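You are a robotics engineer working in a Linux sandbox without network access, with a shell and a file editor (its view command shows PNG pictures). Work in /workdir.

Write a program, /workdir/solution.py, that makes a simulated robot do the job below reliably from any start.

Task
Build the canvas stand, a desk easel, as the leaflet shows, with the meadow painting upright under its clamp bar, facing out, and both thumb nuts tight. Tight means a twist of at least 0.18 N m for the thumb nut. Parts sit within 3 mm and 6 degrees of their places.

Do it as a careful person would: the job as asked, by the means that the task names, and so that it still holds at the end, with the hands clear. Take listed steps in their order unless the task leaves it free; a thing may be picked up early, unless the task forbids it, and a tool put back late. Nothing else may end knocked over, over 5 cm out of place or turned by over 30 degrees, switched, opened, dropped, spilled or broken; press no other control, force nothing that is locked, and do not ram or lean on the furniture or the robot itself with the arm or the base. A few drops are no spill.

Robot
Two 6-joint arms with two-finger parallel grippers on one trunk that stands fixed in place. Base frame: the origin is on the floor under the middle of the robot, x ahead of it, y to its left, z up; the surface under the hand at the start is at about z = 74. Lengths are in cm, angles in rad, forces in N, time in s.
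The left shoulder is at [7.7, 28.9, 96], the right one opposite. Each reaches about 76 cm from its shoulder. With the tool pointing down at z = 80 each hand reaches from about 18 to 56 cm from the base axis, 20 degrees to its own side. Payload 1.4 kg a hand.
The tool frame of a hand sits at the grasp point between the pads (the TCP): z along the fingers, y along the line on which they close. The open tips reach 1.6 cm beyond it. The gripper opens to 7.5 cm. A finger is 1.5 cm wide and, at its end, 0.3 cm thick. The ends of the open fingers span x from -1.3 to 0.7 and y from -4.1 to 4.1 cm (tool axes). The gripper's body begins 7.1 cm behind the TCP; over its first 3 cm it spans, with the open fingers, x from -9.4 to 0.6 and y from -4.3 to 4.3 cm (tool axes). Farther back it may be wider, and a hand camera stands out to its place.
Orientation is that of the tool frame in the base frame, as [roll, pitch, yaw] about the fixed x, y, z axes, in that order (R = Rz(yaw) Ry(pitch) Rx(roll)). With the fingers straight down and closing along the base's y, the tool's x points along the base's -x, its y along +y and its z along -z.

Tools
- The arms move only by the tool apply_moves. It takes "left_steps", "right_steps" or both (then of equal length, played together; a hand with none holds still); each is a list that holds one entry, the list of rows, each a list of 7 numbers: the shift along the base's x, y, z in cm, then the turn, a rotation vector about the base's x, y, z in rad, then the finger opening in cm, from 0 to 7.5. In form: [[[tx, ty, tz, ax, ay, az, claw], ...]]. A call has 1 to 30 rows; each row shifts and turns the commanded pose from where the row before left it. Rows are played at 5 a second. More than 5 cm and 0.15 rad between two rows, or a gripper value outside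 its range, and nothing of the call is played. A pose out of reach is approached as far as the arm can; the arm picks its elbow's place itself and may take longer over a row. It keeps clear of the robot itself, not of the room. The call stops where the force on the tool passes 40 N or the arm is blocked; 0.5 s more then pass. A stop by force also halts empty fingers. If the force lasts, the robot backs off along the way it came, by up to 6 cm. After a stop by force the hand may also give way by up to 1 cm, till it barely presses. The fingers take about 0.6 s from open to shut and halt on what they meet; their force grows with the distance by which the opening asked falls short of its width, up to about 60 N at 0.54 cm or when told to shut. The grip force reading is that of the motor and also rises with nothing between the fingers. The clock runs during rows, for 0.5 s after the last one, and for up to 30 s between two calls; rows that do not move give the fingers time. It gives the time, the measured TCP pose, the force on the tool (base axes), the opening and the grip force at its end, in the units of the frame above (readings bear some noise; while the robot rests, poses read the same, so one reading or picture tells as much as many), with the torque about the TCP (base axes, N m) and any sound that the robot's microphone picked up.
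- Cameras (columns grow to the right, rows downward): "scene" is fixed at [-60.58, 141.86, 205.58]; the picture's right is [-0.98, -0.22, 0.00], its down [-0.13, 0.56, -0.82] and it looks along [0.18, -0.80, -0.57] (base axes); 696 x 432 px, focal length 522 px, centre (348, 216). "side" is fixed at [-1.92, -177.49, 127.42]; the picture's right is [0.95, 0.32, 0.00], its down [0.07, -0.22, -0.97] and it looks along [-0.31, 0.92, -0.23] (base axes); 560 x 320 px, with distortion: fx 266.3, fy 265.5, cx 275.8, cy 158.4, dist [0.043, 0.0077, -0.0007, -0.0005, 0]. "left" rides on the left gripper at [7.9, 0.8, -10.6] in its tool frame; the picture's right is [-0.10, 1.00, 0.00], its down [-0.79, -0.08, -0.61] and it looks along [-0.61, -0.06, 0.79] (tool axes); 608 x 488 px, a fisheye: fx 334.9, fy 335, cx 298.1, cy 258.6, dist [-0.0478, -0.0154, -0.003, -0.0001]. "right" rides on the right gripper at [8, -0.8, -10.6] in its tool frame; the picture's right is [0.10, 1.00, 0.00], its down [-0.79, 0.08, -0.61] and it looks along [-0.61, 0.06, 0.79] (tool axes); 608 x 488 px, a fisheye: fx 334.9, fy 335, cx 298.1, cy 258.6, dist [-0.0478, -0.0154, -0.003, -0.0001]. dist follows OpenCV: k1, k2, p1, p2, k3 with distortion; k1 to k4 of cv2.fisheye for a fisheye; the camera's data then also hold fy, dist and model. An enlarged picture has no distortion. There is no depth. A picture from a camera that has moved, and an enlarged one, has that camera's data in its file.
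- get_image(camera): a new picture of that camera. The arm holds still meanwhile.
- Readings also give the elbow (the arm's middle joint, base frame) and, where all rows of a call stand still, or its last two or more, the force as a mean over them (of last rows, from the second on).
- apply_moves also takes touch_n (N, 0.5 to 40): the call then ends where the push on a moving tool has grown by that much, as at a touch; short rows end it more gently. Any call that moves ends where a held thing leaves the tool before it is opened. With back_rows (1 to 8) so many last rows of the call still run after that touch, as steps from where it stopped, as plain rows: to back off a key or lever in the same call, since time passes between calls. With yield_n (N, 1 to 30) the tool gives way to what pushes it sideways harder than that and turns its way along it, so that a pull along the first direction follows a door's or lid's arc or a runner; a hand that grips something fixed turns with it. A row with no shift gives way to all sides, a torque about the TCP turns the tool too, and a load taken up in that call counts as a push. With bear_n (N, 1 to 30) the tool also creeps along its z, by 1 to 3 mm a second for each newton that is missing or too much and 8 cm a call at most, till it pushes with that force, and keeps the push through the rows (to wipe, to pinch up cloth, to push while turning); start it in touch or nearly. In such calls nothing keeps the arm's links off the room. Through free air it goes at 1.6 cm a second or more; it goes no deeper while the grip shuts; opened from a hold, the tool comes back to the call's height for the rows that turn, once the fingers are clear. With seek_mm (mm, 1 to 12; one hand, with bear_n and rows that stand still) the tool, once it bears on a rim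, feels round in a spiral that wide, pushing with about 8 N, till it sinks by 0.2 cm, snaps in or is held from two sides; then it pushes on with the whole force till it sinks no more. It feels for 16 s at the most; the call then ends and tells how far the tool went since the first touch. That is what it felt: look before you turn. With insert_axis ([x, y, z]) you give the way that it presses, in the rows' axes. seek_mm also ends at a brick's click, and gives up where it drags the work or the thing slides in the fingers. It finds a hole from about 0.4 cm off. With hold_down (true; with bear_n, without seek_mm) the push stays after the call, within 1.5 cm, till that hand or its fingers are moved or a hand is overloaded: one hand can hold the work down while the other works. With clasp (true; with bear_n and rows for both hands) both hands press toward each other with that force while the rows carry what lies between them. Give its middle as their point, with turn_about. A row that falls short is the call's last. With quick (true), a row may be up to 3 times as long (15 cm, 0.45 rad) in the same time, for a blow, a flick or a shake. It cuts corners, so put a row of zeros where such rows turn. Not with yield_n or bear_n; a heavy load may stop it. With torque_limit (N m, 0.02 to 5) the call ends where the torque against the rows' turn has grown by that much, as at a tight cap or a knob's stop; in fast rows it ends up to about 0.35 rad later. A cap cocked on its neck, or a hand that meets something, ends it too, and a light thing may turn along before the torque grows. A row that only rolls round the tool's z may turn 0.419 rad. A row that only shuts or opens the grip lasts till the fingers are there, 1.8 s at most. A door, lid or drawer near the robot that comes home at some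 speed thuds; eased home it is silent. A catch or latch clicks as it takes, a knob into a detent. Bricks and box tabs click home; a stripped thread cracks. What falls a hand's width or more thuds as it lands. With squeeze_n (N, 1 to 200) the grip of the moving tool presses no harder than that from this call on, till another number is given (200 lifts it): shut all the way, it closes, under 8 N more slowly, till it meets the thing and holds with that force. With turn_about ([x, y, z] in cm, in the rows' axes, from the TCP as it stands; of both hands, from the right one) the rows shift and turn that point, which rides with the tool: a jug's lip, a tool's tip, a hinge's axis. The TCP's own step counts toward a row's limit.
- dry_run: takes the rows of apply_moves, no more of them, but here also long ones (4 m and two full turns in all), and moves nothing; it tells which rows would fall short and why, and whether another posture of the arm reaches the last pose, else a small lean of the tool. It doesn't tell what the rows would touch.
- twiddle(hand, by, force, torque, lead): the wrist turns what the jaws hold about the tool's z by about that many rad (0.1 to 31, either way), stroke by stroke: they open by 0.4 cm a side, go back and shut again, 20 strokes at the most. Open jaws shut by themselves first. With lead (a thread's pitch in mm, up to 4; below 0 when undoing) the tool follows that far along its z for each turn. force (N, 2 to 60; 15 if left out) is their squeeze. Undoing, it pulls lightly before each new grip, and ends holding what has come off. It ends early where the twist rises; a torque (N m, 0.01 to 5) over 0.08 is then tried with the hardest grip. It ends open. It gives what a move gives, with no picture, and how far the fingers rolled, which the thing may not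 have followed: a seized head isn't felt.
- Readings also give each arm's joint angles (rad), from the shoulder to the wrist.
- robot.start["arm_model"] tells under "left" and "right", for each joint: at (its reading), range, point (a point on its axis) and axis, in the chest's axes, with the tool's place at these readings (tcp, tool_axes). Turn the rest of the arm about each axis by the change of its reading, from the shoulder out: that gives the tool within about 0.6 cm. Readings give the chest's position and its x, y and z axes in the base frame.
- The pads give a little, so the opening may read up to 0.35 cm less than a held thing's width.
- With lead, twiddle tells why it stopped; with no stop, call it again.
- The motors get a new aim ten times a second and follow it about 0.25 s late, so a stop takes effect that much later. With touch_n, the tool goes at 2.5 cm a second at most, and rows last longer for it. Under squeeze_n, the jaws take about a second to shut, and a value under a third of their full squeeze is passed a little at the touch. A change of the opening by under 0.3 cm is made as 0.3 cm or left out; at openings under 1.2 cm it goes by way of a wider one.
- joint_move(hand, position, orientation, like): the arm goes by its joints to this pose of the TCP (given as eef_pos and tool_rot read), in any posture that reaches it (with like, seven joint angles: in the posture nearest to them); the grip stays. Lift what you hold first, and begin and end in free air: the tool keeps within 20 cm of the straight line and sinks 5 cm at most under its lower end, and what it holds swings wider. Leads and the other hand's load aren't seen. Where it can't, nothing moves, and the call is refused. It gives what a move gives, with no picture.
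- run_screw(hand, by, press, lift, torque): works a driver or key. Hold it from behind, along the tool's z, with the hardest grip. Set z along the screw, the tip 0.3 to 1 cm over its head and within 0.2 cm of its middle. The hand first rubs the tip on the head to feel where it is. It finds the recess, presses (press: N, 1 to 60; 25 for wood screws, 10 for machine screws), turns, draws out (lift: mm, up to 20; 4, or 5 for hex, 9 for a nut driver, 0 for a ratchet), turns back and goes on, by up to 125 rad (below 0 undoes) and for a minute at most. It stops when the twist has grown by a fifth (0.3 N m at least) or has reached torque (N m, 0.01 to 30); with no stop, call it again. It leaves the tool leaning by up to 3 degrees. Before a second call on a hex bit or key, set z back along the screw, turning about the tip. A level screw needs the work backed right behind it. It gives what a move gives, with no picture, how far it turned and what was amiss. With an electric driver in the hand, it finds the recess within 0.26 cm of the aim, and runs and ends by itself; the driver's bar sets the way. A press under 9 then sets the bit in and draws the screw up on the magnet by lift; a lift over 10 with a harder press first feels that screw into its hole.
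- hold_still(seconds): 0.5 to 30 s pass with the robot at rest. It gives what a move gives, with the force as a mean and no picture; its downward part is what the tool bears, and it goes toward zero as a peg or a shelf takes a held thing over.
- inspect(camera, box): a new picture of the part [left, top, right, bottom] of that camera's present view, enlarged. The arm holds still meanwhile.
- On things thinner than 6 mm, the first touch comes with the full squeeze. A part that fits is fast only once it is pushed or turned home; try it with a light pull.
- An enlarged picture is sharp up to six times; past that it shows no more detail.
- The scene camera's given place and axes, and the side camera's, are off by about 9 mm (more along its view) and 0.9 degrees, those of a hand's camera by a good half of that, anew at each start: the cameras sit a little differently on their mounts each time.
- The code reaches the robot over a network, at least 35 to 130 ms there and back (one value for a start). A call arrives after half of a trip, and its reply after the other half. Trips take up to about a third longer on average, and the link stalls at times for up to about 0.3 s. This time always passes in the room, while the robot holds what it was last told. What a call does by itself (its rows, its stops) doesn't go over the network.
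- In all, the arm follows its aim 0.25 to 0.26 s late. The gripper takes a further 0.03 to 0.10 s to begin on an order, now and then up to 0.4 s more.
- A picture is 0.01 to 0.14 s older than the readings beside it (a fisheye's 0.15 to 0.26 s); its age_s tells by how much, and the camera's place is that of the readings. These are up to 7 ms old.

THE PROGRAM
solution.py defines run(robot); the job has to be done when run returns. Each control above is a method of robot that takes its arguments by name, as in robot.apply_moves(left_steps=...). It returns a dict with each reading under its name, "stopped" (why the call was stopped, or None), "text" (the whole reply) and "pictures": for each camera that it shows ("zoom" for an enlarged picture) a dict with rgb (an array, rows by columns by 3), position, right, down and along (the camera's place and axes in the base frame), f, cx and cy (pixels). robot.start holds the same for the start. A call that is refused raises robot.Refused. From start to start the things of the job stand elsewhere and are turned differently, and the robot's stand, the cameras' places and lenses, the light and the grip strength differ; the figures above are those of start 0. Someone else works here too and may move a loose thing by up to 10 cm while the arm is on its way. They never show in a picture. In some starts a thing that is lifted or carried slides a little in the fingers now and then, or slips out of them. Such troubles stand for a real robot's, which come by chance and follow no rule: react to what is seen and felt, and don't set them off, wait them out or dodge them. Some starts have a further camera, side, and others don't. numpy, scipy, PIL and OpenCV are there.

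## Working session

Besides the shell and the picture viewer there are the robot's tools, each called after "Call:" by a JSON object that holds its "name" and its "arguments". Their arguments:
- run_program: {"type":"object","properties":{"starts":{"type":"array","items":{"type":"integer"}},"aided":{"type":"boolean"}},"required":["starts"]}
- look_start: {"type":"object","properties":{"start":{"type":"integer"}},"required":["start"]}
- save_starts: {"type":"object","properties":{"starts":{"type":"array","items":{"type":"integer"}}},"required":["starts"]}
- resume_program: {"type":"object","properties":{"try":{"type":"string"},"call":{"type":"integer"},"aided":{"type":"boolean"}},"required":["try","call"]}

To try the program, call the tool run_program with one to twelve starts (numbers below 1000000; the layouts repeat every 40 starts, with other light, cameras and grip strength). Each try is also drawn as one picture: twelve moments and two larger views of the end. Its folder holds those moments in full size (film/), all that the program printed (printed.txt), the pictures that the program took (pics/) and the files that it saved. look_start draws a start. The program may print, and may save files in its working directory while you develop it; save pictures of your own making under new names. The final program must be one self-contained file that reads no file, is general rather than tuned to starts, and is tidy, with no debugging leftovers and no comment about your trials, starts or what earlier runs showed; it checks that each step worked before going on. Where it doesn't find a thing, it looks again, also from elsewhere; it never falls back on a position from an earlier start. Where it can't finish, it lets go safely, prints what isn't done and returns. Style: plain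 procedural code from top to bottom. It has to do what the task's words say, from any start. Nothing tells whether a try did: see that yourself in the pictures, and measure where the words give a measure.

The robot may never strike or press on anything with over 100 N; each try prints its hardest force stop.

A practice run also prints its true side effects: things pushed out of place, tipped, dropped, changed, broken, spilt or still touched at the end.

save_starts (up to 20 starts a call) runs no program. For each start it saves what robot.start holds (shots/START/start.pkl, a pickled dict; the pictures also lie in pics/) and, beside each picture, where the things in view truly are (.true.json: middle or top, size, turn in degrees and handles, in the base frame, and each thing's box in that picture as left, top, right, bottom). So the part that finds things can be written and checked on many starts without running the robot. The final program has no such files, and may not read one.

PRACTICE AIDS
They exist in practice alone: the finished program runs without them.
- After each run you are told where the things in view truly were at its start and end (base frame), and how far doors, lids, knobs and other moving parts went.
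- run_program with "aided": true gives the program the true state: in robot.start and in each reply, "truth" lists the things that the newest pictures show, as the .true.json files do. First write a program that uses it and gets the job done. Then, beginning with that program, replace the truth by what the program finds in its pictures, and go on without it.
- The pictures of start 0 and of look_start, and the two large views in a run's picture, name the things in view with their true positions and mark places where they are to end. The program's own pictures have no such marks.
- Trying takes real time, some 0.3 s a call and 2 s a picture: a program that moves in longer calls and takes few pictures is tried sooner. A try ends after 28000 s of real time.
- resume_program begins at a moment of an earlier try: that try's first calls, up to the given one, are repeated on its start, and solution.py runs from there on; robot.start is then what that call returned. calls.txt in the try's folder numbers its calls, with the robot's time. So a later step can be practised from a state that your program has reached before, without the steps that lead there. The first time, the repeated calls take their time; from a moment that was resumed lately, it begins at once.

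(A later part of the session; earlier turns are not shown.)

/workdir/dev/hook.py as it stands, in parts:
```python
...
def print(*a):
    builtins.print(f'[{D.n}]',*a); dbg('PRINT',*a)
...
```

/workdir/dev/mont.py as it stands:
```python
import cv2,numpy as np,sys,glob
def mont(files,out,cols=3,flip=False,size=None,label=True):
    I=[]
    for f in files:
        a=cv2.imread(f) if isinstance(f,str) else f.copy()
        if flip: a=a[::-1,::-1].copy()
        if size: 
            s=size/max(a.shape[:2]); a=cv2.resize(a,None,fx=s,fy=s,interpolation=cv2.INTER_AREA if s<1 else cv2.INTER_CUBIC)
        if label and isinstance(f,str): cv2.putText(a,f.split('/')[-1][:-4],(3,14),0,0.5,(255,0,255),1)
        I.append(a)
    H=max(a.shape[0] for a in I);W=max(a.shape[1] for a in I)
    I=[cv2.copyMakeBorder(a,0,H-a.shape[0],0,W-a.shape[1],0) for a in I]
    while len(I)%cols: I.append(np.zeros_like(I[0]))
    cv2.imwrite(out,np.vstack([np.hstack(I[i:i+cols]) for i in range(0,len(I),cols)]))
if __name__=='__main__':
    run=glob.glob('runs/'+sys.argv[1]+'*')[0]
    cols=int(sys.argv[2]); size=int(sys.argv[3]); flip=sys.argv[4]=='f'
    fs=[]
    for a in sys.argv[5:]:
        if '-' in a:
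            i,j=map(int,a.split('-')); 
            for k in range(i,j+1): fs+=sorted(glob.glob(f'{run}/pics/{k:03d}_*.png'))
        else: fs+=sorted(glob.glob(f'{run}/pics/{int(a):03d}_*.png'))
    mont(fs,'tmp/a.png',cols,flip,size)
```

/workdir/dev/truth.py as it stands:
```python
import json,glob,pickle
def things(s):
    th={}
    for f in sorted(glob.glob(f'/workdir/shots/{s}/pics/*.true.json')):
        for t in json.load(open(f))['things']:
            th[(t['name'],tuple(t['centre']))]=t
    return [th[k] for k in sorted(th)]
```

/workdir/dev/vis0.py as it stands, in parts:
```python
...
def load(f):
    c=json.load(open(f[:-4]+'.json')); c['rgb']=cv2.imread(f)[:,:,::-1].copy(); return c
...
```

```bash
cd /workdir; cat src/8_steps.py
```

```text
# ------------------------------------------------------------------------------------ finding things

def gaze(hand, eye, target, roll):
    """Tool poses that put the hand's camera at the eye with the target in the free part of its picture."""
    outward = unit((eye - S.arm[hand].root[:3, 3]) * (1, 1, 0))
    return aimed(eye, target - eye, -Z - outward) @ turn(2, roll) @ turn(1, 0.28) @ at(*-S.arm[hand].mount[:3, 3])


def look(hand, focus=None, radius=None):
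    """Take a picture and update the belief.  A thing that is missing from its place is searched for."""
    pic = snap(hand, focus, radius)
    pic.shares = absorb(pic)
    for name, share in pic.shares.items():
        thing = S.things[name]
        if share > GOOD + 0.1:
            thing.trust = min(thing.trust + 1, 2)
        elif share < 0.3 and thing.parent == "table" and focus is None and shown_share(pic, name) > 0.5:
            thing.trust -= 1 + (share < 0.12)
            if thing.trust < 0 and not children(name):
                forget(name)
    if focus is None:
        search(pic, [name for name in KINDS if name not in S.things or S.things[name].trust <= 0])
        chart_table(pic)
    return pic


def search(pic, names):
    for name in names:
        if name != "rest":
            discover(pic, name, name in S.handled)
        elif "painting" in S.things and "painting" not in S.handled:
            settle(pic, name, where("painting") @ at(z=-REST_FLOOR))


def viewpoints(hand, points, distances, heights, busy):
    """Postures, best first, from which a hand's camera sees the points while the other arm is in the busy postures."""
    count, focus = 2500, points.mean(0)
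    bearing, height, far, roll = S.random.uniform(*zip((-PI, PI), heights, distances, (-1.5, 1.5)), (count, 4)).T
    eyes = focus + far[:, None] * np.stack([np.cos(bearing) * np.cos(height), np.sin(bearing) * np.cos(height), np.sin(height)], -1)
    joints, room = reach(hand, gaze(hand, eyes, focus, roll))
    keep = np.nonzero(room > 0.12)[0][:400]
    keep = keep[arm_gap(hand, joints[keep], S.arm[hand].opening, layout()) > 2.6]
    keep = keep[mutual_gap(hand, joints[keep], busy) > 4.5]
    balls, solids, scores = ball_centres(OTHER[hand], busy[0], S.arm[OTHER[hand]].opening), scenery(S.x), []
    for eye in eyes[keep]:
        sight = unit(points - eye)
        ahead = np.minimum((balls - eye) @ sight.T, length(points - eye))
        covered = (length(eye + ahead[..., None] * sight - balls[:, None]) < BALL_RADII[:, None] + 0.2).any(0)
        scores.append(np.mean(~covered & ~hidden(solids, eye, points - 1.5 * sight)))
    return joints[keep], eyes[keep], np.array(scores) + 0.1 * np.minimum(room[keep], 0.3)


def go_to_best(hand, postures, scores):
    """Move to the best posture that has a free way; tells whether there was one."""
    for k in np.argsort(-scores)[:4]:
        way = route(hand, postures[k])
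        if way is not None:
            follow(hand, way, 1.3)
            return True
    return False


def view(place):
    """Look at a place on the table from above, with a hand that is free."""
    for hand in sorted(HANDS, key=lambda hand: -SIDE[hand] * place[1] + S.random.normal(0, 12)):
        if not children(hand):
            set_claw(hand, 7.5)
            points = np.append(place[:2], TABLE_Z + 1.5) + S.random.uniform(-4, 4, (12, 3)) * (1, 1, 0)
            postures, eyes, scores = viewpoints(hand, points, (25, 48), (0.6, 1.5), true_joints(OTHER[hand])[None])
            if go_to_best(hand, postures, scores + S.random.uniform(0, 0.3, len(scores))):
                return look(hand)
    return None


def find(name):
    """See to it that a thing's place is known, looking from more and more places."""
    for attempt in range(24):
        if name in S.things and S.things[name].trust > 0:
            return
        if name in S.things:
            view(middle_of(name))
        elif name in S.last_seen and attempt < 5:
            view(S.last_seen[name] + S.random.normal(0, 2 * attempt, 3))
        else:
            view(np.array([(68, 36, 54)[attempt % 3], (-30, 0, 30, -45, -12, 15, 45)[attempt % 7], TABLE_Z]))
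    raise Trouble(f"the {name} was not found")


def survey():
    """Look over the table from several sides with each hand, to find the things and to learn the arms' errors."""
    for hand in HANDS:
        pic = prepare(hand, S.robot.start["pictures"][hand])
        commit(*fit(pic, [hand], S.x, (28, 20, 14, 9, 6, 4, 3, 2))[:2])
        travel(hand, reach(hand, at(z=6) @ where(hand))[0])
    views = (((20, 14, 113), (50, 5), 0), ((22, 30, 116), (68, 20), 0), ((26, 44, 110), (44, 36), 0.1),
             ((36, 26, 116), (45, 5), 1.0), ((28, 0, 108), (48, -12), -0.6), ((34, 8, 114), (52, 16), -1.3),
             ((20, 22, 100), (58, 0), 0.4))
    for hand in HANDS:
        travel(OTHER[hand], HOME[OTHER[hand]])
        for eye, target, roll in views:
            mirror = np.array([1, SIDE[hand], 1])
            joints = reach(hand, gaze(hand, eye * mirror, (*target, TABLE_Z) * mirror, roll * SIDE[hand]))[0]
            travel(hand, np.clip(joints, JOINT_LOW + 0.12, JOINT_HIGH - 0.12))
            look(hand)


# ------------------------------------------------------------------------------------ handling things

def holder(name):
    """The hand that holds a thing, or None."""
    return S.things[name].parent if name in S.things and S.things[name].parent in HANDS else None


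def tool_for(name, T):
    """The tool pose that brings a held thing to T."""
    return T @ inv(S.things[name].pose)


def close_on(hand, name, twin, k, tip=0.0):
    """Bring the open fingers round a thing by sight and close them, with its grip number k."""
    grips, resting = GRIPS[KINDS[name]], not holder(name)
    grip, width = grips.pose[k], grips.width[k]
    retwin(name, form_of(name).twins[twin])
    planned = tipping(where(name), grip, tip, 0)
    away = backed(planned, 5, 0.8 * resting)
    set_claw(hand, width + PLAY + 3 * tip)
    travel(hand, reach(hand, away)[0])
    for distance in (0.8, 0):
        share = look(hand).shares.get(name, 1)
        goal = tipping(where(name), grip, tip, 0) if name in S.things else EYE
        far, angle = apart(goal, planned)
        if max(far / 1.5, angle / 0.2) > (1 if resting else 2) or (share < 0.35 and distance and resting):
            if name in S.things:
                S.things[name].trust = min(S.things[name].trust, int(share > GOOD))
            glide(hand, away, tries=1)
            raise Trouble(f"the {name} is not where it was")
        glide(hand, backed(goal, distance, 0.8 * resting), tip=PAD)
    S.handled.add(name)
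    T = where(name)
    for share in (0.2, 0.4, 0.6, 0.8, 1) if tip else ():
        S.arm[hand].claw = width + 0.9 + 3.2 * tip * (1 - share)
        straight(hand, tipping(T, grip, tip, share), 0.15)
    set_claw(hand, 0, SQUEEZE.get(KINDS[name], 200))
    if not -0.5 < S.arm[hand].opening - width < 0.3:
        set_claw(hand, width + PLAY + 3 * tip)
        loosen(name, slack(name))
        glide(hand, away, tries=1)
        look(hand)
        raise Trouble(f"the fingers did not close on the {name}")
    offset = step_of(inv(where(hand)) @ where(name) @ grip) * (0, 1, 0, 1, 0, 1) * (tip == 0)
    put(name, hand, where(hand) @ nudge(offset) @ inv(grip), np.zeros((6, 6)))
    loosen(name, slack(name) / 4 + shifted(spread(0.025, 0.05), grip))


def take(hand, name, way, k):
    """Pick a thing up; way is the number of its twin turn or, for the painting, of the angle of tipping."""
    if name == "painting":
        close_on(hand, name, 0, k, TIPS[way])
        glide(hand, tool_for(name, where(name) @ at(z=4.5)), 0.2, tries=1)
    else:
        close_on(hand, name, way, k)
        glide(hand, at(z=4.5) @ where(hand), tries=1)
    look(hand)


def hand_over(name, T, twin, k):
    """Hold a thing out at T and take it with the other hand."""
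    giver = holder(name)
    travel(giver, reach(giver, tool_for(name, T))[0])
    look(giver)
    close_on(OTHER[giver], name, twin, k)
    set_claw(giver, S.arm[giver].opening + PLAY)
    glide(giver, where(giver) @ at(z=-5), tries=1)
    look(OTHER[giver])


def let_go(name, parent, T, covariance, distance=5):
    """Open the fingers, leave the thing at T to its new parent and draw the hand back."""
    hand = holder(name)
    put(name, parent, T, covariance)
    set_claw(hand, S.arm[hand].opening + RELEASE + 0.1)
    glide(hand, backed(where(hand), distance), tries=1)
    look(hand)


def put_down(name, spot):
    """Set a held thing on the table."""
    hand = holder(name)
    spot = spot @ form_of(name).twins[table_cost(hand, name, spot, layout(), present_grip(name)).argmin()]
    travel(hand, reach(hand, tool_for(name, at(z=4.5) @ spot))[0])
    for height in (0.8, 0):
        look(hand)
        if height and thing_gap(name, spot[None], layout())[0] < 0.5:
            raise Trouble(f"the place for the {name} is taken")
        glide(hand, tool_for(name, at(z=height) @ spot), 0.3, tries=1 + (height > 0))
    lie = at(*(middle_of(name) - placed(spot, form_of(name).middle[None])[0])[:2]) @ spot
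    let_go(name, "table", lie, table_spread(lie, 0.05, 0.4))


def free_spots(name, world):
    """Random poses in which a thing could lie on the table, clear of everything else."""
    form, count = form_of(name), 6000
    x, y, yaw = S.random.uniform((22, -58, -PI), (66, 58, PI), (count, 3)).T
    if name == "base":
        x[::4], y[::4] = S.random.normal(S.site[:2, 3], 2.5, (count // 4, 2)).T
    lies = np.array(form.lies)[np.maximum(S.random.integers(-2 * len(form.lies), len(form.lies), count), 0)]
    spots = at(x, y) @ turn(2, yaw) @ lies
    spots = spots[table_margin(placed(spots, form.skin[::9])).min(-1) > (-2 if name == "base" else 0.5)]
    for other in world:
        spots = spots[gap_to(*other, placed(spots, form.skin[::9])) > 1.5]
    return spots[thing_gap(name, spots, world) > 1.5][:1500 // max(3, len(form.twins))]


def cheapest(name, spots, world, options):
    """For each spot the least cost at which one of the hands' grips can be used there, and that hand and grip."""
    totals, choices = [np.full((len(spots), 1), np.inf)], [(None, 0)]
    for hand, grips in options.items():
        if len(grips.cost) and len(spots):
            totals.append(table_cost(hand, name, spots, world, grips).min(1) + grips.cost)
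            choices += [(hand, k) for k in grips.number]
    totals = np.hstack(totals)
    return totals.min(1), [choices[k] for k in totals.argmin(1)]


def plan_move(name, offered, wanted):
    """Where on the table to put a thing, held with an offered grip, so that a wanted or at least a better grip
    can be taken.  Returns the cost, the hand, its grip number and the spot."""
    world, form, grips = layout(name), form_of(name), GRIPS[KINDS[name]]
    later = world + (stand_before(name, S.site) if name != "base" else [])
    spots, offered = free_spots(name, later), {hand: few(offered[hand], 0, 18) for hand in offered}
    upright = np.array([table_cost(hand, name, at(36, 30 * SIDE[hand]) @ form.lies[0], [], grips).min(0) for hand in HANDS]).min(0)
    asked = {hand: few(grips, wanted[hand] + np.where(np.isfinite(upright), 0, np.inf), 16) for hand in HANDS}
    handy = 8 + 6 * (1 - (spots @ inv(form.lies[0]))[:, 2, 2]) + 0.1 * length(spots[:, :2, 3] - (36, 0))
    for now, then, keep in ((None, None, 60), (world, later, 1)):
        first, choices = cheapest(name, spots, now, offered)
        total = first + np.minimum(cheapest(name, spots, then, asked)[0], handy) + 0.1 * (HORIZON - thing_gap(name, spots, later))
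        order = np.argsort(total)[:min(keep, np.isfinite(total).sum())]
        if not len(order):
            return (np.inf,)
        spots, handy, choice = spots[order], handy[order], choices[order[0]]
    return total.min(), *choice, spots[0]


def pick_costs(name, world):
    """For each hand the cost of picking the thing up where it is, for each way and grip."""
    grips, T = GRIPS[KINDS[name]], where(name)
    luck = S.random.uniform(0, 0.03 + 0.15 * S.setbacks, len(grips.cost))
    return {hand: luck + (tipping_cost(hand, T, world, grips) if name == "painting" else table_cost(hand, name, T, world, grips))
            for hand in HANDS}


def can_pass(name):
    return KINDS[name] not in ("base", "nut", "cup")


def by_either_hand(name, wanted):
    """Costs of grips that are wanted or from which the thing can be passed on to a wanted one."""
    grips, costs = GRIPS[KINDS[name]], dict(wanted)
    for hand in HANDS if can_pass(name) else ():
        asked = few(grips, wanted[OTHER[hand]], 24)
        if len(asked.cost):
            costs[hand] = np.minimum(costs[hand], 1.5 + pass_costs(name, hand, grips, asked).min((1, 2)))
    return costs


def next_move(name, offered, wanted):
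    """The best way on for a thing that is not held with a wanted grip: (cost, hand, grip number, action, arguments)."""
    grips, plans = GRIPS[KINDS[name]], []
    for steps in range(3 if name == "painting" else 2):
        wanted = by_either_hand(name, wanted) if steps else wanted
        for hand in offered if can_pass(name) else ():
            cost, *plan = plan_handover(name, hand, offered[hand], few(grips, wanted[OTHER[hand]], 100))
            plans += [(cost, hand, plan[0], hand_over, plan[1:])] if plan else []
        if steps and name != "painting":
            cost, *plan = plan_move(name, offered, wanted)
            plans += [(cost + 0.5, *plan[:2], put_down, plan[2:])] if plan else []
        if plans:
            return min(plans, key=lambda plan: plan[0])
    return (np.inf,)


def fetch(name, use):
    """Get a thing into a hand with a grip that suits its use, passing or moving it about if need be.
    use(hand, grips) gives the cost of each grip."""
    grips = GRIPS[KINDS[name]]
    for _ in range(10):
        hand = holder(name)
        if hand and use(hand, present_grip(name)).min() < np.inf:
            return
        if not hand:
            find(name)
        wanted = {hand: use(hand, grips).min(0) for hand in HANDS}
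        if hand:
            cost, *plan = next_move(name, {hand: present_grip(name)}, wanted)
            if not plan:
                break
            plan[2](name, *plan[3])
            continue
        picks = pick_costs(name, layout(name))
        best = min(((picks[hand].min(0) + grips.cost + wanted[hand])[k], hand, k) for hand in HANDS for k in range(len(grips.cost)))
        if best[0] > 2.5:
            cost, *plan = next_move(name, {hand: few(grips, picks[hand].min(0), 100) for hand in HANDS}, wanted)
            best = (cost, *plan[:2]) if cost + 0.7 < best[0] else best
        if best[0] < np.inf:
            take(best[1], name, picks[best[1]][:, best[2]].argmin(), best[2])
        else:
            drag(name)
    raise Trouble(f"no suitable grip was found for the {name}")


def drag(name):
    raise Trouble(f"the {name} is out of reach")


# ------------------------------------------------------------------------------------ the building site

FIXED = ("leaflet", "painting", "rest")


def mounting_costs(name, site, world):
    return {hand: seat_cost(hand, name, site, world, GRIPS[KINDS[name]]).min(0) for hand in HANDS}


def loose_parts():
    return [name for name in SEATS if name != "painting" and name in S.things and S.things[name].parent == "table"]


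def in_the_way(name, sites):
    return thing_gap("base", sites, [(form_of(name), where(name))]) < 1.6


def choose_site():
    """A pose for the base where the arms can reach every seat, the studs above all."""
    x, y, swing, side = grid(np.arange(38, 51, 1.5), np.arange(10, 29, 2), (-0.12, 0, 0.12, 0.25, 0.4), (1, -1))
    sites = at(x, side * y, TABLE_Z) @ turn(2, PI / 2 - side * swing)
    fixed = [(form_of(name), where(name)) for name in FIXED if name in S.things]
    gap, margin = thing_gap("base", sites, fixed), table_margin(placed(sites, form_of("base").skin[::3])).min(-1)
    rough = 0.25 * (HORIZON - gap) + 0.4 * np.maximum(1 - margin, 0) + np.where((gap > 0.8) & (margin > -4), 0, np.inf)
    rough += 0.5 * sum(in_the_way(name, sites) for name in loose_parts())
    axial = few(GRIPS["nut"], np.where(GRIPS["nut"].pose[:, 2, 2] < -0.99, 0, np.inf), 1)
    for k in np.nonzero(np.isfinite(rough))[0]:
        rough[k] += sum(seat_cost(HANDS[int(side[k] < 0)], nut, sites[k], None, axial).min() for nut in ("nut 1", "nut 2"))
    best = (np.inf, None)
    for k in [k for s in (1, -1) for k in np.argsort(np.where(side == s, rough, np.inf))[:10:2] if np.isfinite(rough[k])]:
        cost = rough[k]
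        for name in SEATS:
            world = fixed[:1 if name == "painting" else 3] + stand_before(name, sites[k])
            wanted = mounting_costs(name, sites[k], world)
            cost += min((wanted[hand] + GRIPS[KINDS[name]].cost).min() for hand in HANDS)
            if name == "painting":
                cost += min(8, *(picks.min() for picks in pick_costs(name, world).values()))
        best = min(best, (cost, k), key=lambda option: option[0])
    if best[1] is None:
        raise Trouble("there is no room to build the stand within reach")
    return sites[best[1]]


def shut_in(name):
    """Whether a part can be picked up now but no longer once the stand is at its site."""
    now, later = (min(picks.min() for picks in pick_costs(name, world).values())
                  for world in (layout(name), layout(name, "base") + stand_before(name, S.site)))
    return now < np.inf and later == np.inf


def clear_site():
    """Move aside what lies on the site or would be shut in behind the stand."""
    for _ in range(14):
        names = [name for name in loose_parts() if in_the_way(name, S.site[None])[0] or shut_in(name)]
        if not names:
            return
        for name in names:
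            picks = pick_costs(name, layout(name))
            wanted = by_either_hand(name, mounting_costs(name, S.site, stand_before(name, S.site)))
            cost, *plan = plan_move(name, {hand: few(GRIPS[KINDS[name]], picks[hand].min(0)) for hand in HANDS}, wanted)
            if plan:
                hand, k, spot = plan
                take(hand, name, picks[hand][:, k].argmin(), k)
                put_down(name, spot)
                break
        else:
            break
    if any(in_the_way(name, S.site[None])[0] for name in loose_parts()):
        raise Trouble("the place for the base could not be cleared")


def place_base():
    """Set the base at a site where the stand can be built."""
    for name in ("base", "painting"):
        find(name)
    if S.site is None:
        S.site = choose_site()
    clear_site()
    fetch("base", lambda hand, grips: table_cost(hand, "base", S.site, layout("base"), grips))
    put_down("base", S.site)
```

```bash
cd /workdir; cat src/8b_mount.py src/9_main.py; cat dev/hook.py dev/trace.py; cat tmp/x4.py; ls dev tmp
```

```text
# ------------------------------------------------------------------------------------ putting it together

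ROCKING = shifted(spread((0.006, 0.009, 0.02), (0.04, 0.02, 0.02)), inv(PIVOT))
SEARCH = [(0, 0), (0, 0), (0, 0.12), (0, -0.12), (0.12, 0), (-0.12, 0), (0, 0), (0.15, 0.15), (-0.15, -0.15),
          (0.15, -0.15), (-0.15, 0.15), (0, 0.25), (0, -0.25)]


def at_rest(name):
    """The parent, pose and covariance of a part that has been left on the stand."""
    if name in UPRIGHTS:
        return "base", where("base") @ LEANING @ inv(RISE) @ SEATS[name][0], ROCKING
    return "base", where("base") @ SEATS[name][0], spread(0.01, (0.15, 0.12, 0.05))


def seat_now(name, lift=0.0):
    """Where a part has to be at some height over its seat, going by the stand as it really is."""
    base, seat = where("base"), SEATS[name][0] @ at(z=lift)
    height = (inv(RISE) @ seat)[2, 3] + SOCKET_DEPTH
    if name in BARS:
        left, right = (where(upright) @ at(z=height) for upright in UPRIGHTS)
        T = aimed((left + right)[:3, 3] / 2, (base @ seat)[:3, 2], (right - left)[:3, 3])
        return T @ at(z=(inv(T) @ base @ seat)[2, 3])
    if KINDS[name] == "nut":
        return where(name.replace("nut", "upright")) @ at(z=height)
    return base @ seat


def joints_of(name):
    """The points of a part, in its own axes, that have to meet the stand."""
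    return np.array([[-6.0, 0, 0], [6, 0, 0]]) if name in BARS + ("painting",) else np.zeros((1, 3))


def height_of(name):
    return (inv(seat_now(name)) @ where(name))[2, 3]


def misfit(name):
    """How far each joint of a part is off its way to the seat (x, y) and above the seat (z)."""
    height = height_of(name)
    return placed(inv(seat_now(name, height)) @ where(name), joints_of(name)) - joints_of(name) + height * Z


def post_watcher(name, lifts):
    """Put the free hand's camera where it sees the joints from another side than the working hand's."""
    hand = holder(name)
    watcher, poses = OTHER[hand], np.array([seat_now(name, lift) for lift in lifts])
    points = placed(poses[0], (joints_of(name)[:, None] + [[0, 0, -0.8], [0, 0, -0.1], [0, 0, 0.5]]).reshape(-1, 3))
    busy = reach(hand, tool_for(name, poses))[0]
    set_claw(watcher, 7.5)
    postures, eyes, scores = viewpoints(watcher, points, (17, 34), (-0.1, 0.8), np.vstack([busy, true_joints(hand)]))
    sights = eyes - points.mean(0)
    own = (tool_for(name, poses[0]) @ S.arm[hand].mount)[:3, 3] - points.mean(0)
    across = length(np.cross(unit(sights), unit(own))) * length(np.cross(unit(sights), poses[0][:3, 2]))
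    return go_to_best(watcher, postures, scores * (0.4 + across) / np.sqrt(length(sights)))


def watch(name, watched, closely=False, touched=False):
    """Look at a held part and the stand, with the watcher too if it is posted."""
    hand = holder(name)
    loosen(name, slack(name) / (16 if touched else 200))
    if touched:
        S.P[SLOT["base"], SLOT["base"]] += table_spread(where("base"), 0.01, 0.1)
        for part in children("base"):
            put(part, *at_rest(part))
    if watched:
        look(OTHER[hand])
    look(hand)
    for point in placed(where(name), joints_of(name)) if watched and closely else ():
        look(OTHER[hand], point, 4.5)


def tool_over_seat(name, lift, aside=(0, 0)):
    """The tool pose that holds a part at a height over its seat."""
    T = seat_now(name, lift) @ at(*aside)
    if len(form_of(name).twins) > 2:
        T = aimed(T[:3, 3], T[:3, 2], where(name)[:3, 0])
    return tool_for(name, T)


def line_up(name, gate, aside, within):
    """Creep down to just over a gate, correcting on the way; the joints stick and slip, so it takes some goes."""
    hand = holder(name)
    for lift in gate + np.array([0.7, 0.55, 0.45, 0.35, 0.3, 0.25, 0.25]):
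        off = misfit(name) - (*aside, 0)
        dbg('   line_up',off.ravel())
        if length(off[:, :2]).max() < within and off[:, 2].max() < gate + 0.65:
            return
        lift = min(lift, max(off[:, 2].mean() - 0.1, gate + 0.15))
        straight(hand, between(where(hand), tool_over_seat(name, lift, aside), 0.8), 0.3)


def sink(name, lowest, aside):
    """Lower a held part toward a height over its seat until something holds it up; then ease the push.
    Sideways errors are trimmed only while nothing guides the part, so that no force builds up."""
    hand, level, gates = holder(name), height_of(name), SEATS[name][1]
    aim, axis, free = where(hand), seat_now(name)[:3, 2], np.array(S.reply[hand + "_ft_force"])
    while level > lowest:
        if height_of(name) > gates[0] - 0.1 or name == "painting":
            aim = between(aim, tool_for(name, where(name) @ at(z=level - height_of(name))), 0.6)
        ahead = max([gate for gate in gates if gate < level + 0.7] + [0])
        stride = np.clip(level - ahead - 0.35, 0.4, 3)
        level, start = max(level - stride, lowest), aim
        aim = tool_over_seat(name, level, aside)
        if straight(hand, aim, 0.15 * stride + 0.05, start, touch_n=14):
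            return
        lag, push = height_of(name) - level, dot(S.reply[hand + "_ft_force"] - free, axis)
        dbg('   sink',round(level,2),'lag',round(lag,2),'push',round(push,1),misfit(name).ravel(),S.reply[hand + "_ft_force"])
        if lag + 0.08 * push > 0.95:
            break
    straight(hand, between(aim, where(hand), 0.8), start=aim)


def present(name):
    """Fetch a part and hold it above its seat."""
    def use(hand, grips):
        return seat_cost(hand, name, where("base"), layout(name), grips)

    fetch(name, use)
    hand = holder(name)
    retwin(name, inv(form_of(name).twins[use(hand, present_grip(name)).argmin()]))
    for part in children("base"):
        put(part, *at_rest(part))
    travel(hand, reach(hand, tool_for(name, where("base") @ SEATS[name][0] @ seat_path(name)[-1]))[0])
    look(hand)


def mount(name):
    """Put a part on its seat."""
    present(name)
    hand, gates, tight = holder(name), SEATS[name][1], name == "head rail"
    watched, gate = post_watcher(name, [gates[0] + 0.4, gates[0] + 3, gates[0] / 2, 0]), gates[0]
    checkpoint('posted')
    if watched:
        look(OTHER[hand])
    for attempt, aside in enumerate(SEARCH):
        if gate:
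            glide(hand, tool_over_seat(name, gate + 1.1, aside), 0.3, tries=1)
            watch(name, watched, tight or attempt > 0, attempt > 0)
            line_up(name, gate, aside, 0.08 if tight else 0.14)
        else:
            glide(hand, tool_over_seat(name, height_of(name) + 0.2), 0.2, tries=1)
        sink(name, -0.05 if name in ("painting", "cup") else -0.5, aside if gate else (0, 0))
        watch(name, watched, tight, True)
        off = misfit(name)
        dbg('   after sink',off.ravel())
        if off[:, 2].max() < 0.4 and abs(off[0, 0]) < (0.18 if name == "painting" else 0.6):
            let_go(name, *at_rest(name))
            return
        gate = max([gate for gate in gates if abs(gate - off[:, 2].max()) < 0.5 or name == "painting"] + [0])
        gate = gates[0] if off[:, 2].max() > gates[0] or length(off[:, :2]).max() > 0.8 else gate
    raise Trouble(f"the {name} does not go onto its place")
def begin(robot):
    start = robot.start
    S.robot, S.random, S.things, S.arm, S.last_seen = robot, np.random.default_rng(0), {}, {}, {}
    S.x, S.P = np.zeros(STATE), np.diag(np.r_[ARM_SPREAD, ARM_SPREAD, np.zeros(STATE - 72)] ** 2)
    S.floor = np.stack(grid(np.arange(MAP_CELLS[0]) + 10.0, np.arange(MAP_CELLS[1]) - 75.0, [TABLE_Z]), -1)
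    S.handled, S.site, S.setbacks = set(), None, 0
    S.grey_votes = np.zeros(len(S.floor))
    for hand in HANDS:
        lens, joints = start["pictures"][hand], read_joints(start, hand)
        root = at(*start["chest position"]) @ at(6, 30 * SIDE[hand])
        mount = inv(arm_frames(root, joints)[-1]) @ aimed(lens["position"], lens["along"], lens["right"])
        S.arm[hand] = SimpleNamespace(root=root, mount=mount, joints=joints, grey=None, claw=7.5)
    note(start)


def run(robot):
    begin(robot)
    survey()
    place_base()


# =============================== DEV HOOK (never in the final program)
import pickle, time, os, copy, traceback, builtins
np.set_printoptions(precision=2, suppress=True, linewidth=200)
D = SimpleNamespace(n=0, log=[], truth=None, t0=time.time(), clock=0, pics=0)
TN={'easel base':'base','easel upright':'upright','easel ledge':'ledge','back rail':'back rail','clamp bar':'clamp bar','head rail':'head rail','thumb nut':'nut','small brush cup':'cup','poppy meadow painting':'painting','canvas rest':'rest','leaflet':'leaflet'}
_f=open('dbg.txt','w')
def dbg(*a):
    builtins.print(f'[{D.n:4d} {D.clock:6.1f}]',*a,file=_f,flush=True)
def print(*a):
    builtins.print(f'[{D.n}]',*a); dbg('PRINT',*a)
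class Proxy:
    def __init__(s,r): s.r=r; s.start=r.start; s.Refused=r.Refused
    def __getattr__(s,name):
        f=getattr(s.r,name)
        def call(**kw):
            rep=f(**kw); D.n+=1
            D.clock=rep.get('clock',D.clock)
            if rep.get('truth') is not None: D.truth=rep['truth']
            D.log.append((D.n,name,kw,{k:v for k,v in rep.items() if k!='pictures'}))
            if rep.get('stopped'): dbg('STOPPED',name,rep['stopped'])
            return rep
        return call
def snapshot():
    return copy.deepcopy({k:v for k,v in vars(S).items() if k not in('robot',)})
def overlay(pic,scale=1.5):
    im=cv2.resize(pic.lens['rgb'][:,:,::-1],None,fx=scale,fy=scale,interpolation=cv2.INTER_CUBIC)
    sol=scenery(S.x) if S.things else None
    for n in list(S.things):
        e=find_edges(pic,n,S.x,2,sol)
        if e is None: continue
        u=project(pic.lens,placed(relative_chain(pic,n,S.x)[0],e.points))
        good=(np.abs(e.offset)<1.3)*e.weight*np.clip(e.agree/0.15,0,1)/np.where(e.rim,1,.4)
        for p,g,r in zip((u+.5)*scale-.5,good,e.rim):
            cv2.circle(im,(int(p[0]*16),int(p[1]*16)),int(13*scale**.5),((255,0,255) if r else (255,255,0)) if g>.5 else (0,0,255),-1,cv2.LINE_AA,4)
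    return im[::-1,::-1].copy()
def box_centre(n):
    p=placed(where(n),form_of(n).skin); return (p.min(0)+p.max(0))/2
def compare(names=None):
    if not D.truth: return ''
    th=D.truth['things'] if isinstance(D.truth,dict) else D.truth
    out=[]
    for n in (names or S.things):
        c=[t for t in th if TN.get(t['name'])==KINDS[n] and 'centre' in t]
        if c and n in S.things:
            d=min((middle_of(n)-np.array(t['centre']) for t in c),key=length)
            out.append(f'{n}:({d[0]:.1f},{d[1]:.1f},{d[2]:.1f})')
    return ' '.join(out)
_absorb=absorb
def absorb(pic,*a,**k):
    t=time.time()
    os.makedirs('st',exist_ok=True)
    pickle.dump((pic.hand,pic.lens,{k_:v for k_,v in snapshot().items() if k_ not in('floor','grey_votes','reply')},a,k),open(f'st/{D.n:04d}.pkl','wb'))
    before={n:relative_chain(pic,n,S.x)[0] for n in S.things}
    sh=_absorb(pic,*a,**k)
    mv={n:length((relative_chain(pic,n,S.x)[0]@at(*form_of(n).middle)-before[n]@at(*form_of(n).middle))[:3,3]) for n in sh if n in S.things}
    dbg('absorb',pic.hand,'zoom' if pic.lens.get('model')!='fisheye' else '',' '.join(f'{n}={v:.2f}'+(f'/{mv[n]:.2f}' if n in mv else '') for n,v in sh.items()),f'{time.time()-t:.1f}s')
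    os.makedirs('ov',exist_ok=True); cv2.imwrite(f'ov/{D.n:04d}.jpg',overlay(pic),[1,85])
    return sh
_discover=discover
def discover(pic,name,*a,**k):
    r=_discover(pic,name,*a,**k); dbg('  discover',name,np.array(r),compare([name]) if name in S.things else '')
    if name in S.things: cv2.imwrite(f'ov/{D.n:04d}.jpg',overlay(pic),[1,85])
    return r
def checkpoint(tag):
    dbg('CHECKPOINT',tag,compare()); pickle.dump(snapshot(),open(f'ck_{D.n}.pkl','wb'))
def traced(name,ck=False):
    f=globals().get(name)
    if f is None: return
    def g(*a,**k):
        t=time.time(); args=' '.join(str(v) for v in a if isinstance(v,(str,int,float)))
        if ck: checkpoint(name+' '+args)
        dbg('>',name,args)
        try: r=f(*a,**k)
        except Trouble as e:
            dbg('<',name,args,'TROUBLE',e); raise
        dbg('<',name,args,r if isinstance(r,(str,float,bool,int)) else '',f'{time.time()-t:.1f}s'); return r
    globals()[name]=g
_begin=begin
def begin(robot):
    if RESUME:
        vars(S).update(pickle.load(open(f'/workdir/runs/{RESUME[0]}/ck_{RESUME[1]}.pkl','rb'))); D.n=RESUME[1]
        robot.start=pickle.load(open(f'/workdir/runs/{RESUME[0]}/start.pkl','rb')); S.robot=robot
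    else: _begin(robot)
    pickle.dump(robot.start,open('start.pkl','wb'))
_run=run
def run(robot):
    try: _run(Proxy(robot))
    except Exception:
        dbg(traceback.format_exc()); raise
    finally:
        checkpoint('end'); pickle.dump(D.log,open('log.pkl','wb')); builtins.print('calls',D.n,'clock',D.clock,'real',round(time.time()-D.t0))
RESUME=None
for _n in ('survey','place_base','clear_site','present','take','hand_over','put_down','mount','drag'): traced(_n,True)
for _n in ('choose_site','fetch','find','view','post_watcher','next_move','let_go'): traced(_n)
_glide=glide
def glide(hand,goal,*a,**k):
    n=D.n; r=_glide(hand,goal,*a,**k); e=step_of(inv(goal)@where(hand))
    dbg(f'  glide {hand} calls {D.n-n} err',(where(hand)-goal)[:3,3],np.degrees(e[:3]),'F',S.reply[hand+'_ft_force']); return r
_set_claw=set_claw
def set_claw(hand,o,*a):
    _set_claw(hand,o,*a); dbg(f'  claw {hand} {o:.2f} ->',S.arm[hand].opening,S.reply[hand+'_grasp_force'])
def txt(r): return [l for l in r['text'].split('\n') if not l.startswith(('left_','right_','chest','clock'))]
def _run(robot):
    begin(robot)
    name='nut 1'; hand=holder(name); p=middle_of(name)
    for by,tq in ((6.3,0.05),(12.6,0.05),(20,0.25),(6,0.25)):
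        r=note(robot.twiddle(hand=hand,by=by,force=15,lead=1.5,torque=tq)); dbg(by,txt(r),r['left_eef_pos'],r['left_grip_width'],r['left_wrist_torque'],r['left_joint angles'],misfit(name).ravel())
        dbg({k:v for k,v in r.items() if not k.startswith(('left_','right_','chest','text','pictures','truth'))})
        loosen(name,spread(0.05,0.3))
        look(OTHER[hand],p,3.5); look(hand); dbg(misfit(name).ravel())
    dbg(D.truth)
dev:
base.py
build.sh
bundle.py
c1.py
c2.py
f1.py
f2.py
hook.py
kin.py
lg.sh
m1.py
m2.py
m3.py
m4.py
m5.py
m6.py
mont.py
old_probe.py
ov.py
replay.py
simall.sh
simplan.py
t1.py
t2.py
t3.py
t4.py
tools.py
trace.py
truth.py
vis0.py

tmp:
a.png
b005.pkl
b006.pkl
cams005.pkl
dry2.pkl
f1.py
j1.py
k.py
m0.png
m1.png
p1.py
p2.py
p3.py
prog.py
r1.py
r2.py
r3.py
r4.py
r5.py
r6.py
rows_left.pkl
rows_right.pkl
s0.txt
s1.txt
startcams0.pkl
startcams1.pkl
x1.py
x2.py
x3.py
x4.py
```

```bash
cd /workdir; cat runs/020_start0/dbg.txt | cut -c1-900; cat runs/020_start0/printed.txt; cat dev/lg.sh; cat dev/simplan.py; cat dev/simall.sh
```

```text
[ 980 1282.4] STOPPED twiddle the twist at the wrist rose to the torque asked for
[ 980 1282.4] 6.3 ['fingers rolled: 0.471', 'strokes: 2', 'stopped: the twist at the wrist rose to the torque asked for'] [33.53, 22.24, 100.43] 3.92 [0.0, -0.01, 0.03] [0.237, 0.023, 0.0, 1.689, 1.23, 1.625, 0.476] [-0.1  -0.23  0.72]
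[ 980 1282.4] {'stopped': 'the twist at the wrist rose to the torque asked for', 'clock': 1282.4, 'fingers rolled': 0.471, 'strokes': 2}
[ 981 1282.4] absorb right zoom clamp bar=0.58/0.07 upright 1=0.30/0.08 head rail=0.68/0.08 nut 1=0.69/0.19 0.5s
[ 982 1282.4] absorb left  leaflet=0.78/0.21 base=0.87/0.20 ledge=0.84/0.23 clamp bar=0.81/0.10 upright 1=0.69/0.14 upright 2=0.64/0.14 back rail=0.71/0.15 head rail=0.70/0.09 painting=0.88/0.19 nut 1=0.75/0.07 rest=0.80/0.21 0.4s
[ 982 1282.4] [-0.02 -0.11  0.69]
[ 983 1315.8] STOPPED twiddle the twist at the wrist rose to the torque asked for
[ 983 1315.8] 12.6 ['fingers rolled: 0.471', 'strokes: 2', 'stopped: the twist at the wrist rose to the torque asked for'] [33.49, 22.31, 100.34] 7.5 [-0.03, -0.03, -0.01] [0.288, 0.044, 0.0, 1.672, 1.234, 1.618, 0.084] [0.01 0.07 0.6 ]
[ 983 1315.8] {'stopped': 'the twist at the wrist rose to the torque asked for', 'clock': 1315.8, 'fingers rolled': 0.471, 'strokes': 2}
[ 984 1315.8] absorb right zoom leaflet=0.44/0.06 clamp bar=0.69/0.04 upright 1=0.44/0.05 head rail=0.54/0.05 nut 1=0.78/0.16 0.4s
[ 985 1315.8] absorb left  leaflet=0.93/0.20 base=0.84/0.14 ledge=0.68/0.13 clamp bar=0.86/0.08 upright 1=0.67/0.09 upright 2=0.73/0.11 back rail=0.75/0.10 head rail=0.76/0.08 nut 1=0.74/0.08 rest=0.85/0.23 cup=0.58/0.18 0.4s
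[ 985 1315.8] [ 0.05 -0.12  0.69]
[ 986 1432.0] 20 ['fingers rolled: 8.517', 'strokes: 7'] [33.74, 22.78, 99.57] 7.48 [-0.01, 0.01, 0.05] [0.454, -0.136, 0.0, 1.923, 1.164, 1.648, -1.569] [0.61 0.04 0.05]
[ 986 1432.0] {'stopped': None, 'clock': 1432.0, 'fingers rolled': 8.517, 'strokes': 7}
[ 987 1432.0] absorb right zoom leaflet=0.44/0.18 clamp bar=0.59/0.14 head rail=0.57/0.14 nut 1=0.52/0.52 0.4s
[ 988 1432.0] absorb left  leaflet=0.91/0.19 base=0.88/0.14 clamp bar=0.47/0.10 head rail=0.37/0.09 nut 1=0.12/0.07 nut 2=0.13/0.10 rest=0.44/0.22 0.8s
[ 988 1432.0] [ 0.21 -0.29  0.23]
[ 989 1489.5] 6 ['fingers rolled: 6.004', 'strokes: 3'] [32.45, 22.62, 99.46] 7.48 [-0.01, -0.06, -0.04] [0.476, -0.134, 0.0, 1.915, 1.166, 1.656, -1.25] [0.1  0.86 0.42]
[ 989 1489.5] {'stopped': None, 'clock': 1489.5, 'fingers rolled': 6.004, 'strokes': 3}
[ 990 1489.5] absorb right zoom leaflet=0.41/0.04 clamp bar=0.30/0.03 head rail=0.56/0.03 nut 1=0.71/0.78 0.4s
[ 991 1489.5] absorb left  leaflet=0.93/0.26 base=0.58/0.21 clamp bar=0.31/0.13 head rail=0.57/0.12 nut 1=0.18/0.11 nut 2=0.59/0.12 0.6s
[ 991 1489.5] [-0.26  0.17  0.47]
[ 991 1489.5] [{'name': 'easel base', 'centre': [40.5, 28.2, 77.2], 'size': [22.0, 17.0, 6.5], 'yaw': 90.0, 'tilt': 0, 'foot_top_z': [74.0, 80.5]}, {'name': 'easel upright', 'centre': [36.0, 22.2, 88.0], 'size': [2.0, 1.2, 23.1], 'yaw': -90.0, 'tilt': 12, 'foot_top_z': [76.6, 99.4]}, {'name': 'easel upright', 'centre': [36.1, 34.2, 88.0], 'size': [2.0, 1.2, 23.1], 'yaw': 90.0, 'tilt': 12, 'foot_top_z': [76.6, 99.4]}, {'name': 'easel ledge', 'centre': [38.8, 28.2, 81.5], 'size': [20.0, 5.2, 2.1], 'yaw': 90.0, 'tilt': 11, 'foot_top_z': [79.9, 83.0]}, {'name': 'back rail', 'centre': [35.8, 28.2, 89.3], 'size': [15.6, 2.7, 1.8], 'yaw': -91.0, 'tilt': 12, 'foot_top_z':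 [88.1, 90.5]}, {'name': 'clamp bar', 'centre': [35.8, 28.1, 94.9], 'size': [15.6, 5.1, 2.0], 'yaw': 89.0, 'tilt': 13, 'foot_top_z': [93.3, 96.5]}, {'name': 'head rail', 'centre': [33.9, 28.3, 97.6], 'size': [15.6, 2.4, 1.2], 'y
[ 991 1489.5] CHECKPOINT end leaflet:(-1.2,-0.8,0.0) base:(0.7,-0.2,0.1) ledge:(0.6,-0.2,-0.1) clamp bar:(0.8,-0.2,-0.0) upright 1:(0.7,-0.3,-0.1) upright 2:(0.8,-0.2,-0.1) back rail:(0.7,-0.2,0.0) head rail:(0.8,-0.4,0.0) nut 1:(0.5,-0.6,0.0) nut 2:(0.2,-0.3,0.0) painting:(0.8,-0.2,0.1) cup:(0.9,-0.2,-0.1)
calls 991 clock 1489.5 real 373
#!/bin/bash
# lg.sh RUN [from] [to] [width]
awk -v a=${2:-0} -v b=${3:-99999} '{ if (match($0,/^\[ *[0-9]+/)) n=substr($0,2,RLENGTH-1)+0; if (n>=a && n<=b) print }' /workdir/runs/$1*/dbg.txt | grep -v -e CHECKP -e glide -e claw -e absorb -e ' find ' -e next_move -e '< take' -e fetch -e present -e let_go -e '> post_w' -e '< put_down' -e '< hand_over' -e discover | cut -c1-${4:-150}
# plan-only simulation with true poses
import sys; sys.path.insert(0,'/workdir/dev')
from tools import *
LOG=[]
def setup(s):
    begin(load_start(s)); tp=truth_poses(s)
    for n,T in tp.items(): put(n,'table',T,np.zeros((6,6)))
    pts=np.vstack([placed(T,form_of(n).skin) for n,T in tp.items()])
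    lo=np.minimum(pts.min(0)-1.5,38); hi=pts.max(0)+1.5
    S.grey_votes=((S.floor[:,0]>lo[0])&(S.floor[:,0]<max(hi[0],lo[0]+55))&(S.floor[:,1]>min(lo[1],-50))&(S.floor[:,1]<max(hi[1],50)))*1.0
    return lo[0]
def grab(hand,name,k):
    g=GRIPS[KINDS[name]]; put(name,hand,where(hand)@inv(g.pose[k]),np.zeros((6,6))); S.arm[hand].opening=g.width[k]
def take(hand,name,way,k):
    grab(hand,name,k); LOG.append(f'{hand[0].upper()}:{name}'+(f'~{way}' if name=='painting' and way else ''))
def put_down(name,spot):
    put(name,'table',spot,np.zeros((6,6))); LOG[-1]+='>'
def hand_over(name,T,twin,k):
    grab(OTHER[holder(name)],name,k); LOG[-1]+='^'
def find(name):
    if name not in S.things: raise Trouble('unknown')
G.take,G.put_down,G.find,G.hand_over=take,put_down,find,hand_over
def sim(s):
    LOG.clear(); t=time.time(); edge=setup(s); bad=[]
    try: G.place_base()
    except Trouble as e:
        bad.append(f'base: {e}')
        if S.site is None: print(s,bad); return
        put('base','table',S.site,np.zeros((6,6)))
    for n in SEATS:
        try: G.fetch(n,lambda h,g: seat_cost(h,n,where('base'),layout(n),g))
        except Trouble as e: bad.append(f'{e} {middle_of(n)[:2]}')
        put(n,'base',where('base')@SEATS[n][0],np.zeros((6,6)))
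    print(s,f'edge {edge:.0f} site',S.site[:2,3],round(np.degrees(np.arctan2(S.site[1,0],S.site[0,0]))),' '.join(l.replace(' ','') for l in LOG if l[-1] in '>^' or '~' in l),f'{time.time()-t:.0f}s',bad,flush=True)
if __name__=='__main__':
    for s in sys.argv[1:]: sim(int(s))
export OMP_NUM_THREADS=1 OPENBLAS_NUM_THREADS=1; cd /workdir
L=${@:-$(seq 0 39)}
echo $L | tr ' ' '\n' | xargs -P 2 -n 2 python3 dev/simplan.py > tmp/s0.txt 2>&1; sort -n tmp/s0.txt | sed 's/upright/up/g; s/backrail/back/g; s/headrail/head/g; s/clampbar/clamp/g; s/painting/pt/g'
```

```bash
cd /workdir; ls runs runs/020_start0 runs/020_start0/film; cat dev/tools.py; python3 - <<'E'
import pickle
L=pickle.load(open('runs/020_start0/log.pkl','rb'))
for n,name,kw,r in L:
    if name=='twiddle': print(n,kw); print(r['text'])
E
```

```text
runs:
003_start0
004_start0
005_start0
006_start11
007_start11
008_start0
008_start6
009_start0
010_start0
011_start0
012_start0
013_start0
014_start0
015_start0
016_start0
017_start0
018_start0
019_start0
020_start0

runs/020_start0:
calls.txt
ck_991.pkl
dbg.txt
film
film.png
log.pkl
ov
pics
printed.txt
solution.py
st
start.pkl

runs/020_start0/film:
00_1122s.png
01_1122s.png
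02_1182s.png
03_1182s.png
04_1247s.png
05_1247s.png
06_1316s.png
07_1316s.png
08_1432s.png
09_1432s.png
10_1490s.png
11_1490s.png
import sys,pickle,time,os
sys.path.insert(0,'/workdir/tmp'); sys.path.insert(0,'/workdir/dev')
import prog as G
from prog import *
from truth import things
from mont import mont
np.set_printoptions(precision=3,suppress=True,linewidth=200)
TN={'easel base':'base','easel upright':'upright','easel ledge':'ledge','back rail':'back rail','clamp bar':'clamp bar','head rail':'head rail','thumb nut':'nut','small brush cup':'cup','poppy meadow painting':'painting','canvas rest':'rest','leaflet':'leaflet'}
def true_pose(t):
    k=TN[t['name']]; f=SHAPES[k]; c=t['centre']; R=turn(2,np.radians(t['yaw']))
    if k=='leaflet': return at(c[0],c[1],74)@R
    if k=='painting': return at(c[0],c[1],74.8)@R
    if k=='upright': return at(c[0],c[1],74.6)@R@turn(0,-PI/2)@at(z=-11.55)
    return at(c[0],c[1],0)@R@f.lies[0]
def truth_poses(s):
    out={}
    for t in things(s):
        k=TN[t['name']]; n=k if k in KINDS else (k+' 1' if k+' 1' not in out else k+' 2')
        out[n]=true_pose(t)
    return out
def load_start(s):
    return SimpleNamespace(start=pickle.load(open(f'/workdir/shots/{s}/start.pkl','rb')))
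def overlay(pic,names=None,scale=1,x=None,flip=True):
    x=S.x if x is None else x
    im=cv2.resize(pic.lens['rgb'][:,:,::-1],None,fx=scale,fy=scale,interpolation=cv2.INTER_CUBIC)
    sol=scenery(x) if S.things else None
    for n in (names or list(S.things)):
        e=find_edges(pic,n,x,2,sol)
        if e is None: continue
        u=project(pic.lens,placed(relative_chain(pic,n,x)[0],e.points))
        good=(np.abs(e.offset)<1.3)*e.weight*np.clip(e.agree/0.15,0,1)/np.where(e.rim,1,.4)
        for p,g,r in zip((u+.5)*scale-.5,good,e.rim):
            cv2.circle(im,(int(p[0]*16),int(p[1]*16)),int(13*scale**.5),((255,0,255) if r else (255,255,0)) if g>.5 else (0,0,255),-1,cv2.LINE_AA,4)
    return im[::-1,::-1].copy() if flip else im
import glob
def run_dir(r): return sorted(glob.glob('/workdir/runs/'+r+'*'))[0]
def load_st(r,n):
    h,lens,st,a,k=pickle.load(open(f'{run_dir(r)}/st/{n:04d}.pkl','rb'))
    vars(S).update(st); return prepare(h,lens)
def load_ck(r,n):
    vars(S).update(pickle.load(open(f'{run_dir(r)}/ck_{n}.pkl','rb')))
    S.robot=SimpleNamespace(start=pickle.load(open(f'{run_dir(r)}/start.pkl','rb')))
def st_list(r): return [int(f[-8:-4]) for f in sorted(glob.glob(run_dir(r)+'/st/*.pkl'))]
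def fmt(sh): return ' '.join(f'{n}={v:.2f}' for n,v in sh.items())
980 {'hand': 'left', 'by': 6.3, 'force': 15, 'lead': 1.5, 'torque': 0.05}
clock: 1282.4
left_eef_pos: [33.53, 22.24, 100.43]
left_tool_rot: [-3.098, 0.2, -2.892]
left_ft_force: [0.2, -0.9, -0.2]
left_mean force: [0.44, -0.06, 0.23]
left_wrist_torque: [0.0, -0.01, 0.03]
left_grip_width: 3.92
left_grasp_force: 0.0
left_joint angles: [0.237, 0.023, 0.0, 1.689, 1.23, 1.625, 0.476]
left_elbow: [8.5, 29.4, 122.4]
right_eef_pos: [19.65, 13.82, 105.91]
right_tool_rot: [2.827, 1.224, -2.789]
right_ft_force: [0.3, -0.4, 0.2]
right_mean force: [0.01, -0.39, 0.12]
right_wrist_torque: [-0.02, 0.02, 0.0]
right_grip_width: 7.48
right_grasp_force: 0.0
right_joint angles: [1.487, 0.035, 0.0, 1.922, 0.073, 2.32, 0.436]
right_elbow: [6.2, -27.09, 122.41]
chest position: [0.01, -0.0, 96.01]
chest axes: [[1.0, 0.0, 0.0], [0.0, 1.0, 0.0], [0.0, 0.0, 1.0]]
fingers rolled: 0.471
strokes: 2
stopped: the twist at the wrist rose to the torque asked for
983 {'hand': 'left', 'by': 12.6, 'force': 15, 'lead': 1.5, 'torque': 0.05}
clock: 1315.8
left_eef_pos: [33.49, 22.31, 100.34]
left_tool_rot: [3.11, 0.193, 2.939]
left_ft_force: [0.3, 0.1, 0.8]
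left_mean force: [-0.02, 0.03, 0.03]
left_wrist_torque: [-0.03, -0.03, -0.01]
left_grip_width: 7.5
left_grasp_force: 0.0
left_joint angles: [0.288, 0.044, 0.0, 1.672, 1.234, 1.618, 0.084]
left_elbow: [9.01, 29.1, 122.41]
right_eef_pos: [19.66, 13.83, 105.91]
right_tool_rot: [2.827, 1.224, -2.791]
right_ft_force: [-0.7, 0.0, 0.8]
right_mean force: [0.12, -0.06, 0.09]
right_wrist_torque: [-0.07, 0.0, 0.04]
right_grip_width: 7.48
right_grasp_force: 0.1
right_joint angles: [1.487, 0.035, 0.0, 1.922, 0.072, 2.32, 0.436]
right_elbow: [6.2, -27.09, 122.41]
chest position: [0.01, -0.0, 96.01]
chest axes: [[1.0, 0.0, 0.0], [0.0, 1.0, 0.0], [0.0, 0.0, 1.0]]
fingers rolled: 0.471
strokes: 2
stopped: the twist at the wrist rose to the torque asked for
986 {'hand': 'left', 'by': 20, 'force': 15, 'lead': 1.5, 'torque': 0.25}
clock: 1432.0
left_eef_pos: [33.74, 22.78, 99.57]
left_tool_rot: [2.95, -0.075, 1.134]
left_ft_force: [0.1, 0.1, -0.6]
left_mean force: [0.51, -0.3, -0.02]
left_wrist_torque: [-0.01, 0.01, 0.05]
left_grip_width: 7.48
left_grasp_force: 0.0
left_joint angles: [0.454, -0.136, 0.0, 1.923, 1.164, 1.648, -1.569]
left_elbow: [4.61, 30.7, 122.19]
right_eef_pos: [19.69, 13.83, 105.94]
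right_tool_rot: [2.826, 1.226, -2.794]
right_ft_force: [-0.6, 1.0, -0.4]
right_mean force: [0.03, 0.18, -0.03]
right_wrist_torque: [-0.03, 0.03, 0.02]
right_grip_width: 7.48
right_grasp_force: 0.0
right_joint angles: [1.487, 0.035, 0.0, 1.922, 0.07, 2.323, 0.435]
right_elbow: [6.2, -27.09, 122.41]
chest position: [0.01, -0.0, 96.01]
chest axes: [[1.0, 0.0, 0.0], [0.0, 1.0, 0.0], [0.0, 0.0, 1.0]]
fingers rolled: 8.517
strokes: 7
989 {'hand': 'left', 'by': 6, 'force': 15, 'lead': 1.5, 'torque': 0.25}
clock: 1489.5
left_eef_pos: [32.45, 22.62, 99.46]
left_tool_rot: [2.931, -0.019, 1.424]
left_ft_force: [0.6, 0.1, 0.8]
left_mean force: [1.54, -0.05, 0.4]
left_wrist_torque: [-0.01, -0.06, -0.04]
left_grip_width: 7.48
left_grasp_force: 0.1
left_joint angles: [0.476, -0.134, 0.0, 1.915, 1.166, 1.656, -1.25]
left_elbow: [4.61, 30.7, 122.19]
right_eef_pos: [19.69, 13.84, 105.95]
right_tool_rot: [2.824, 1.226, -2.796]
right_ft_force: [0.1, 0.0, 0.1]
right_mean force: [-0.05, 0.06, -0.21]
right_wrist_torque: [0.0, 0.06, 0.02]
right_grip_width: 7.48
right_grasp_force: 0.1
right_joint angles: [1.487, 0.035, 0.0, 1.922, 0.07, 2.323, 0.435]
right_elbow: [6.2, -27.09, 122.41]
chest position: [0.01, -0.0, 96.01]
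chest axes: [[1.0, 0.0, 0.0], [0.0, 1.0, 0.0], [0.0, 0.0, 1.0]]
fingers rolled: 6.004
strokes: 3
```

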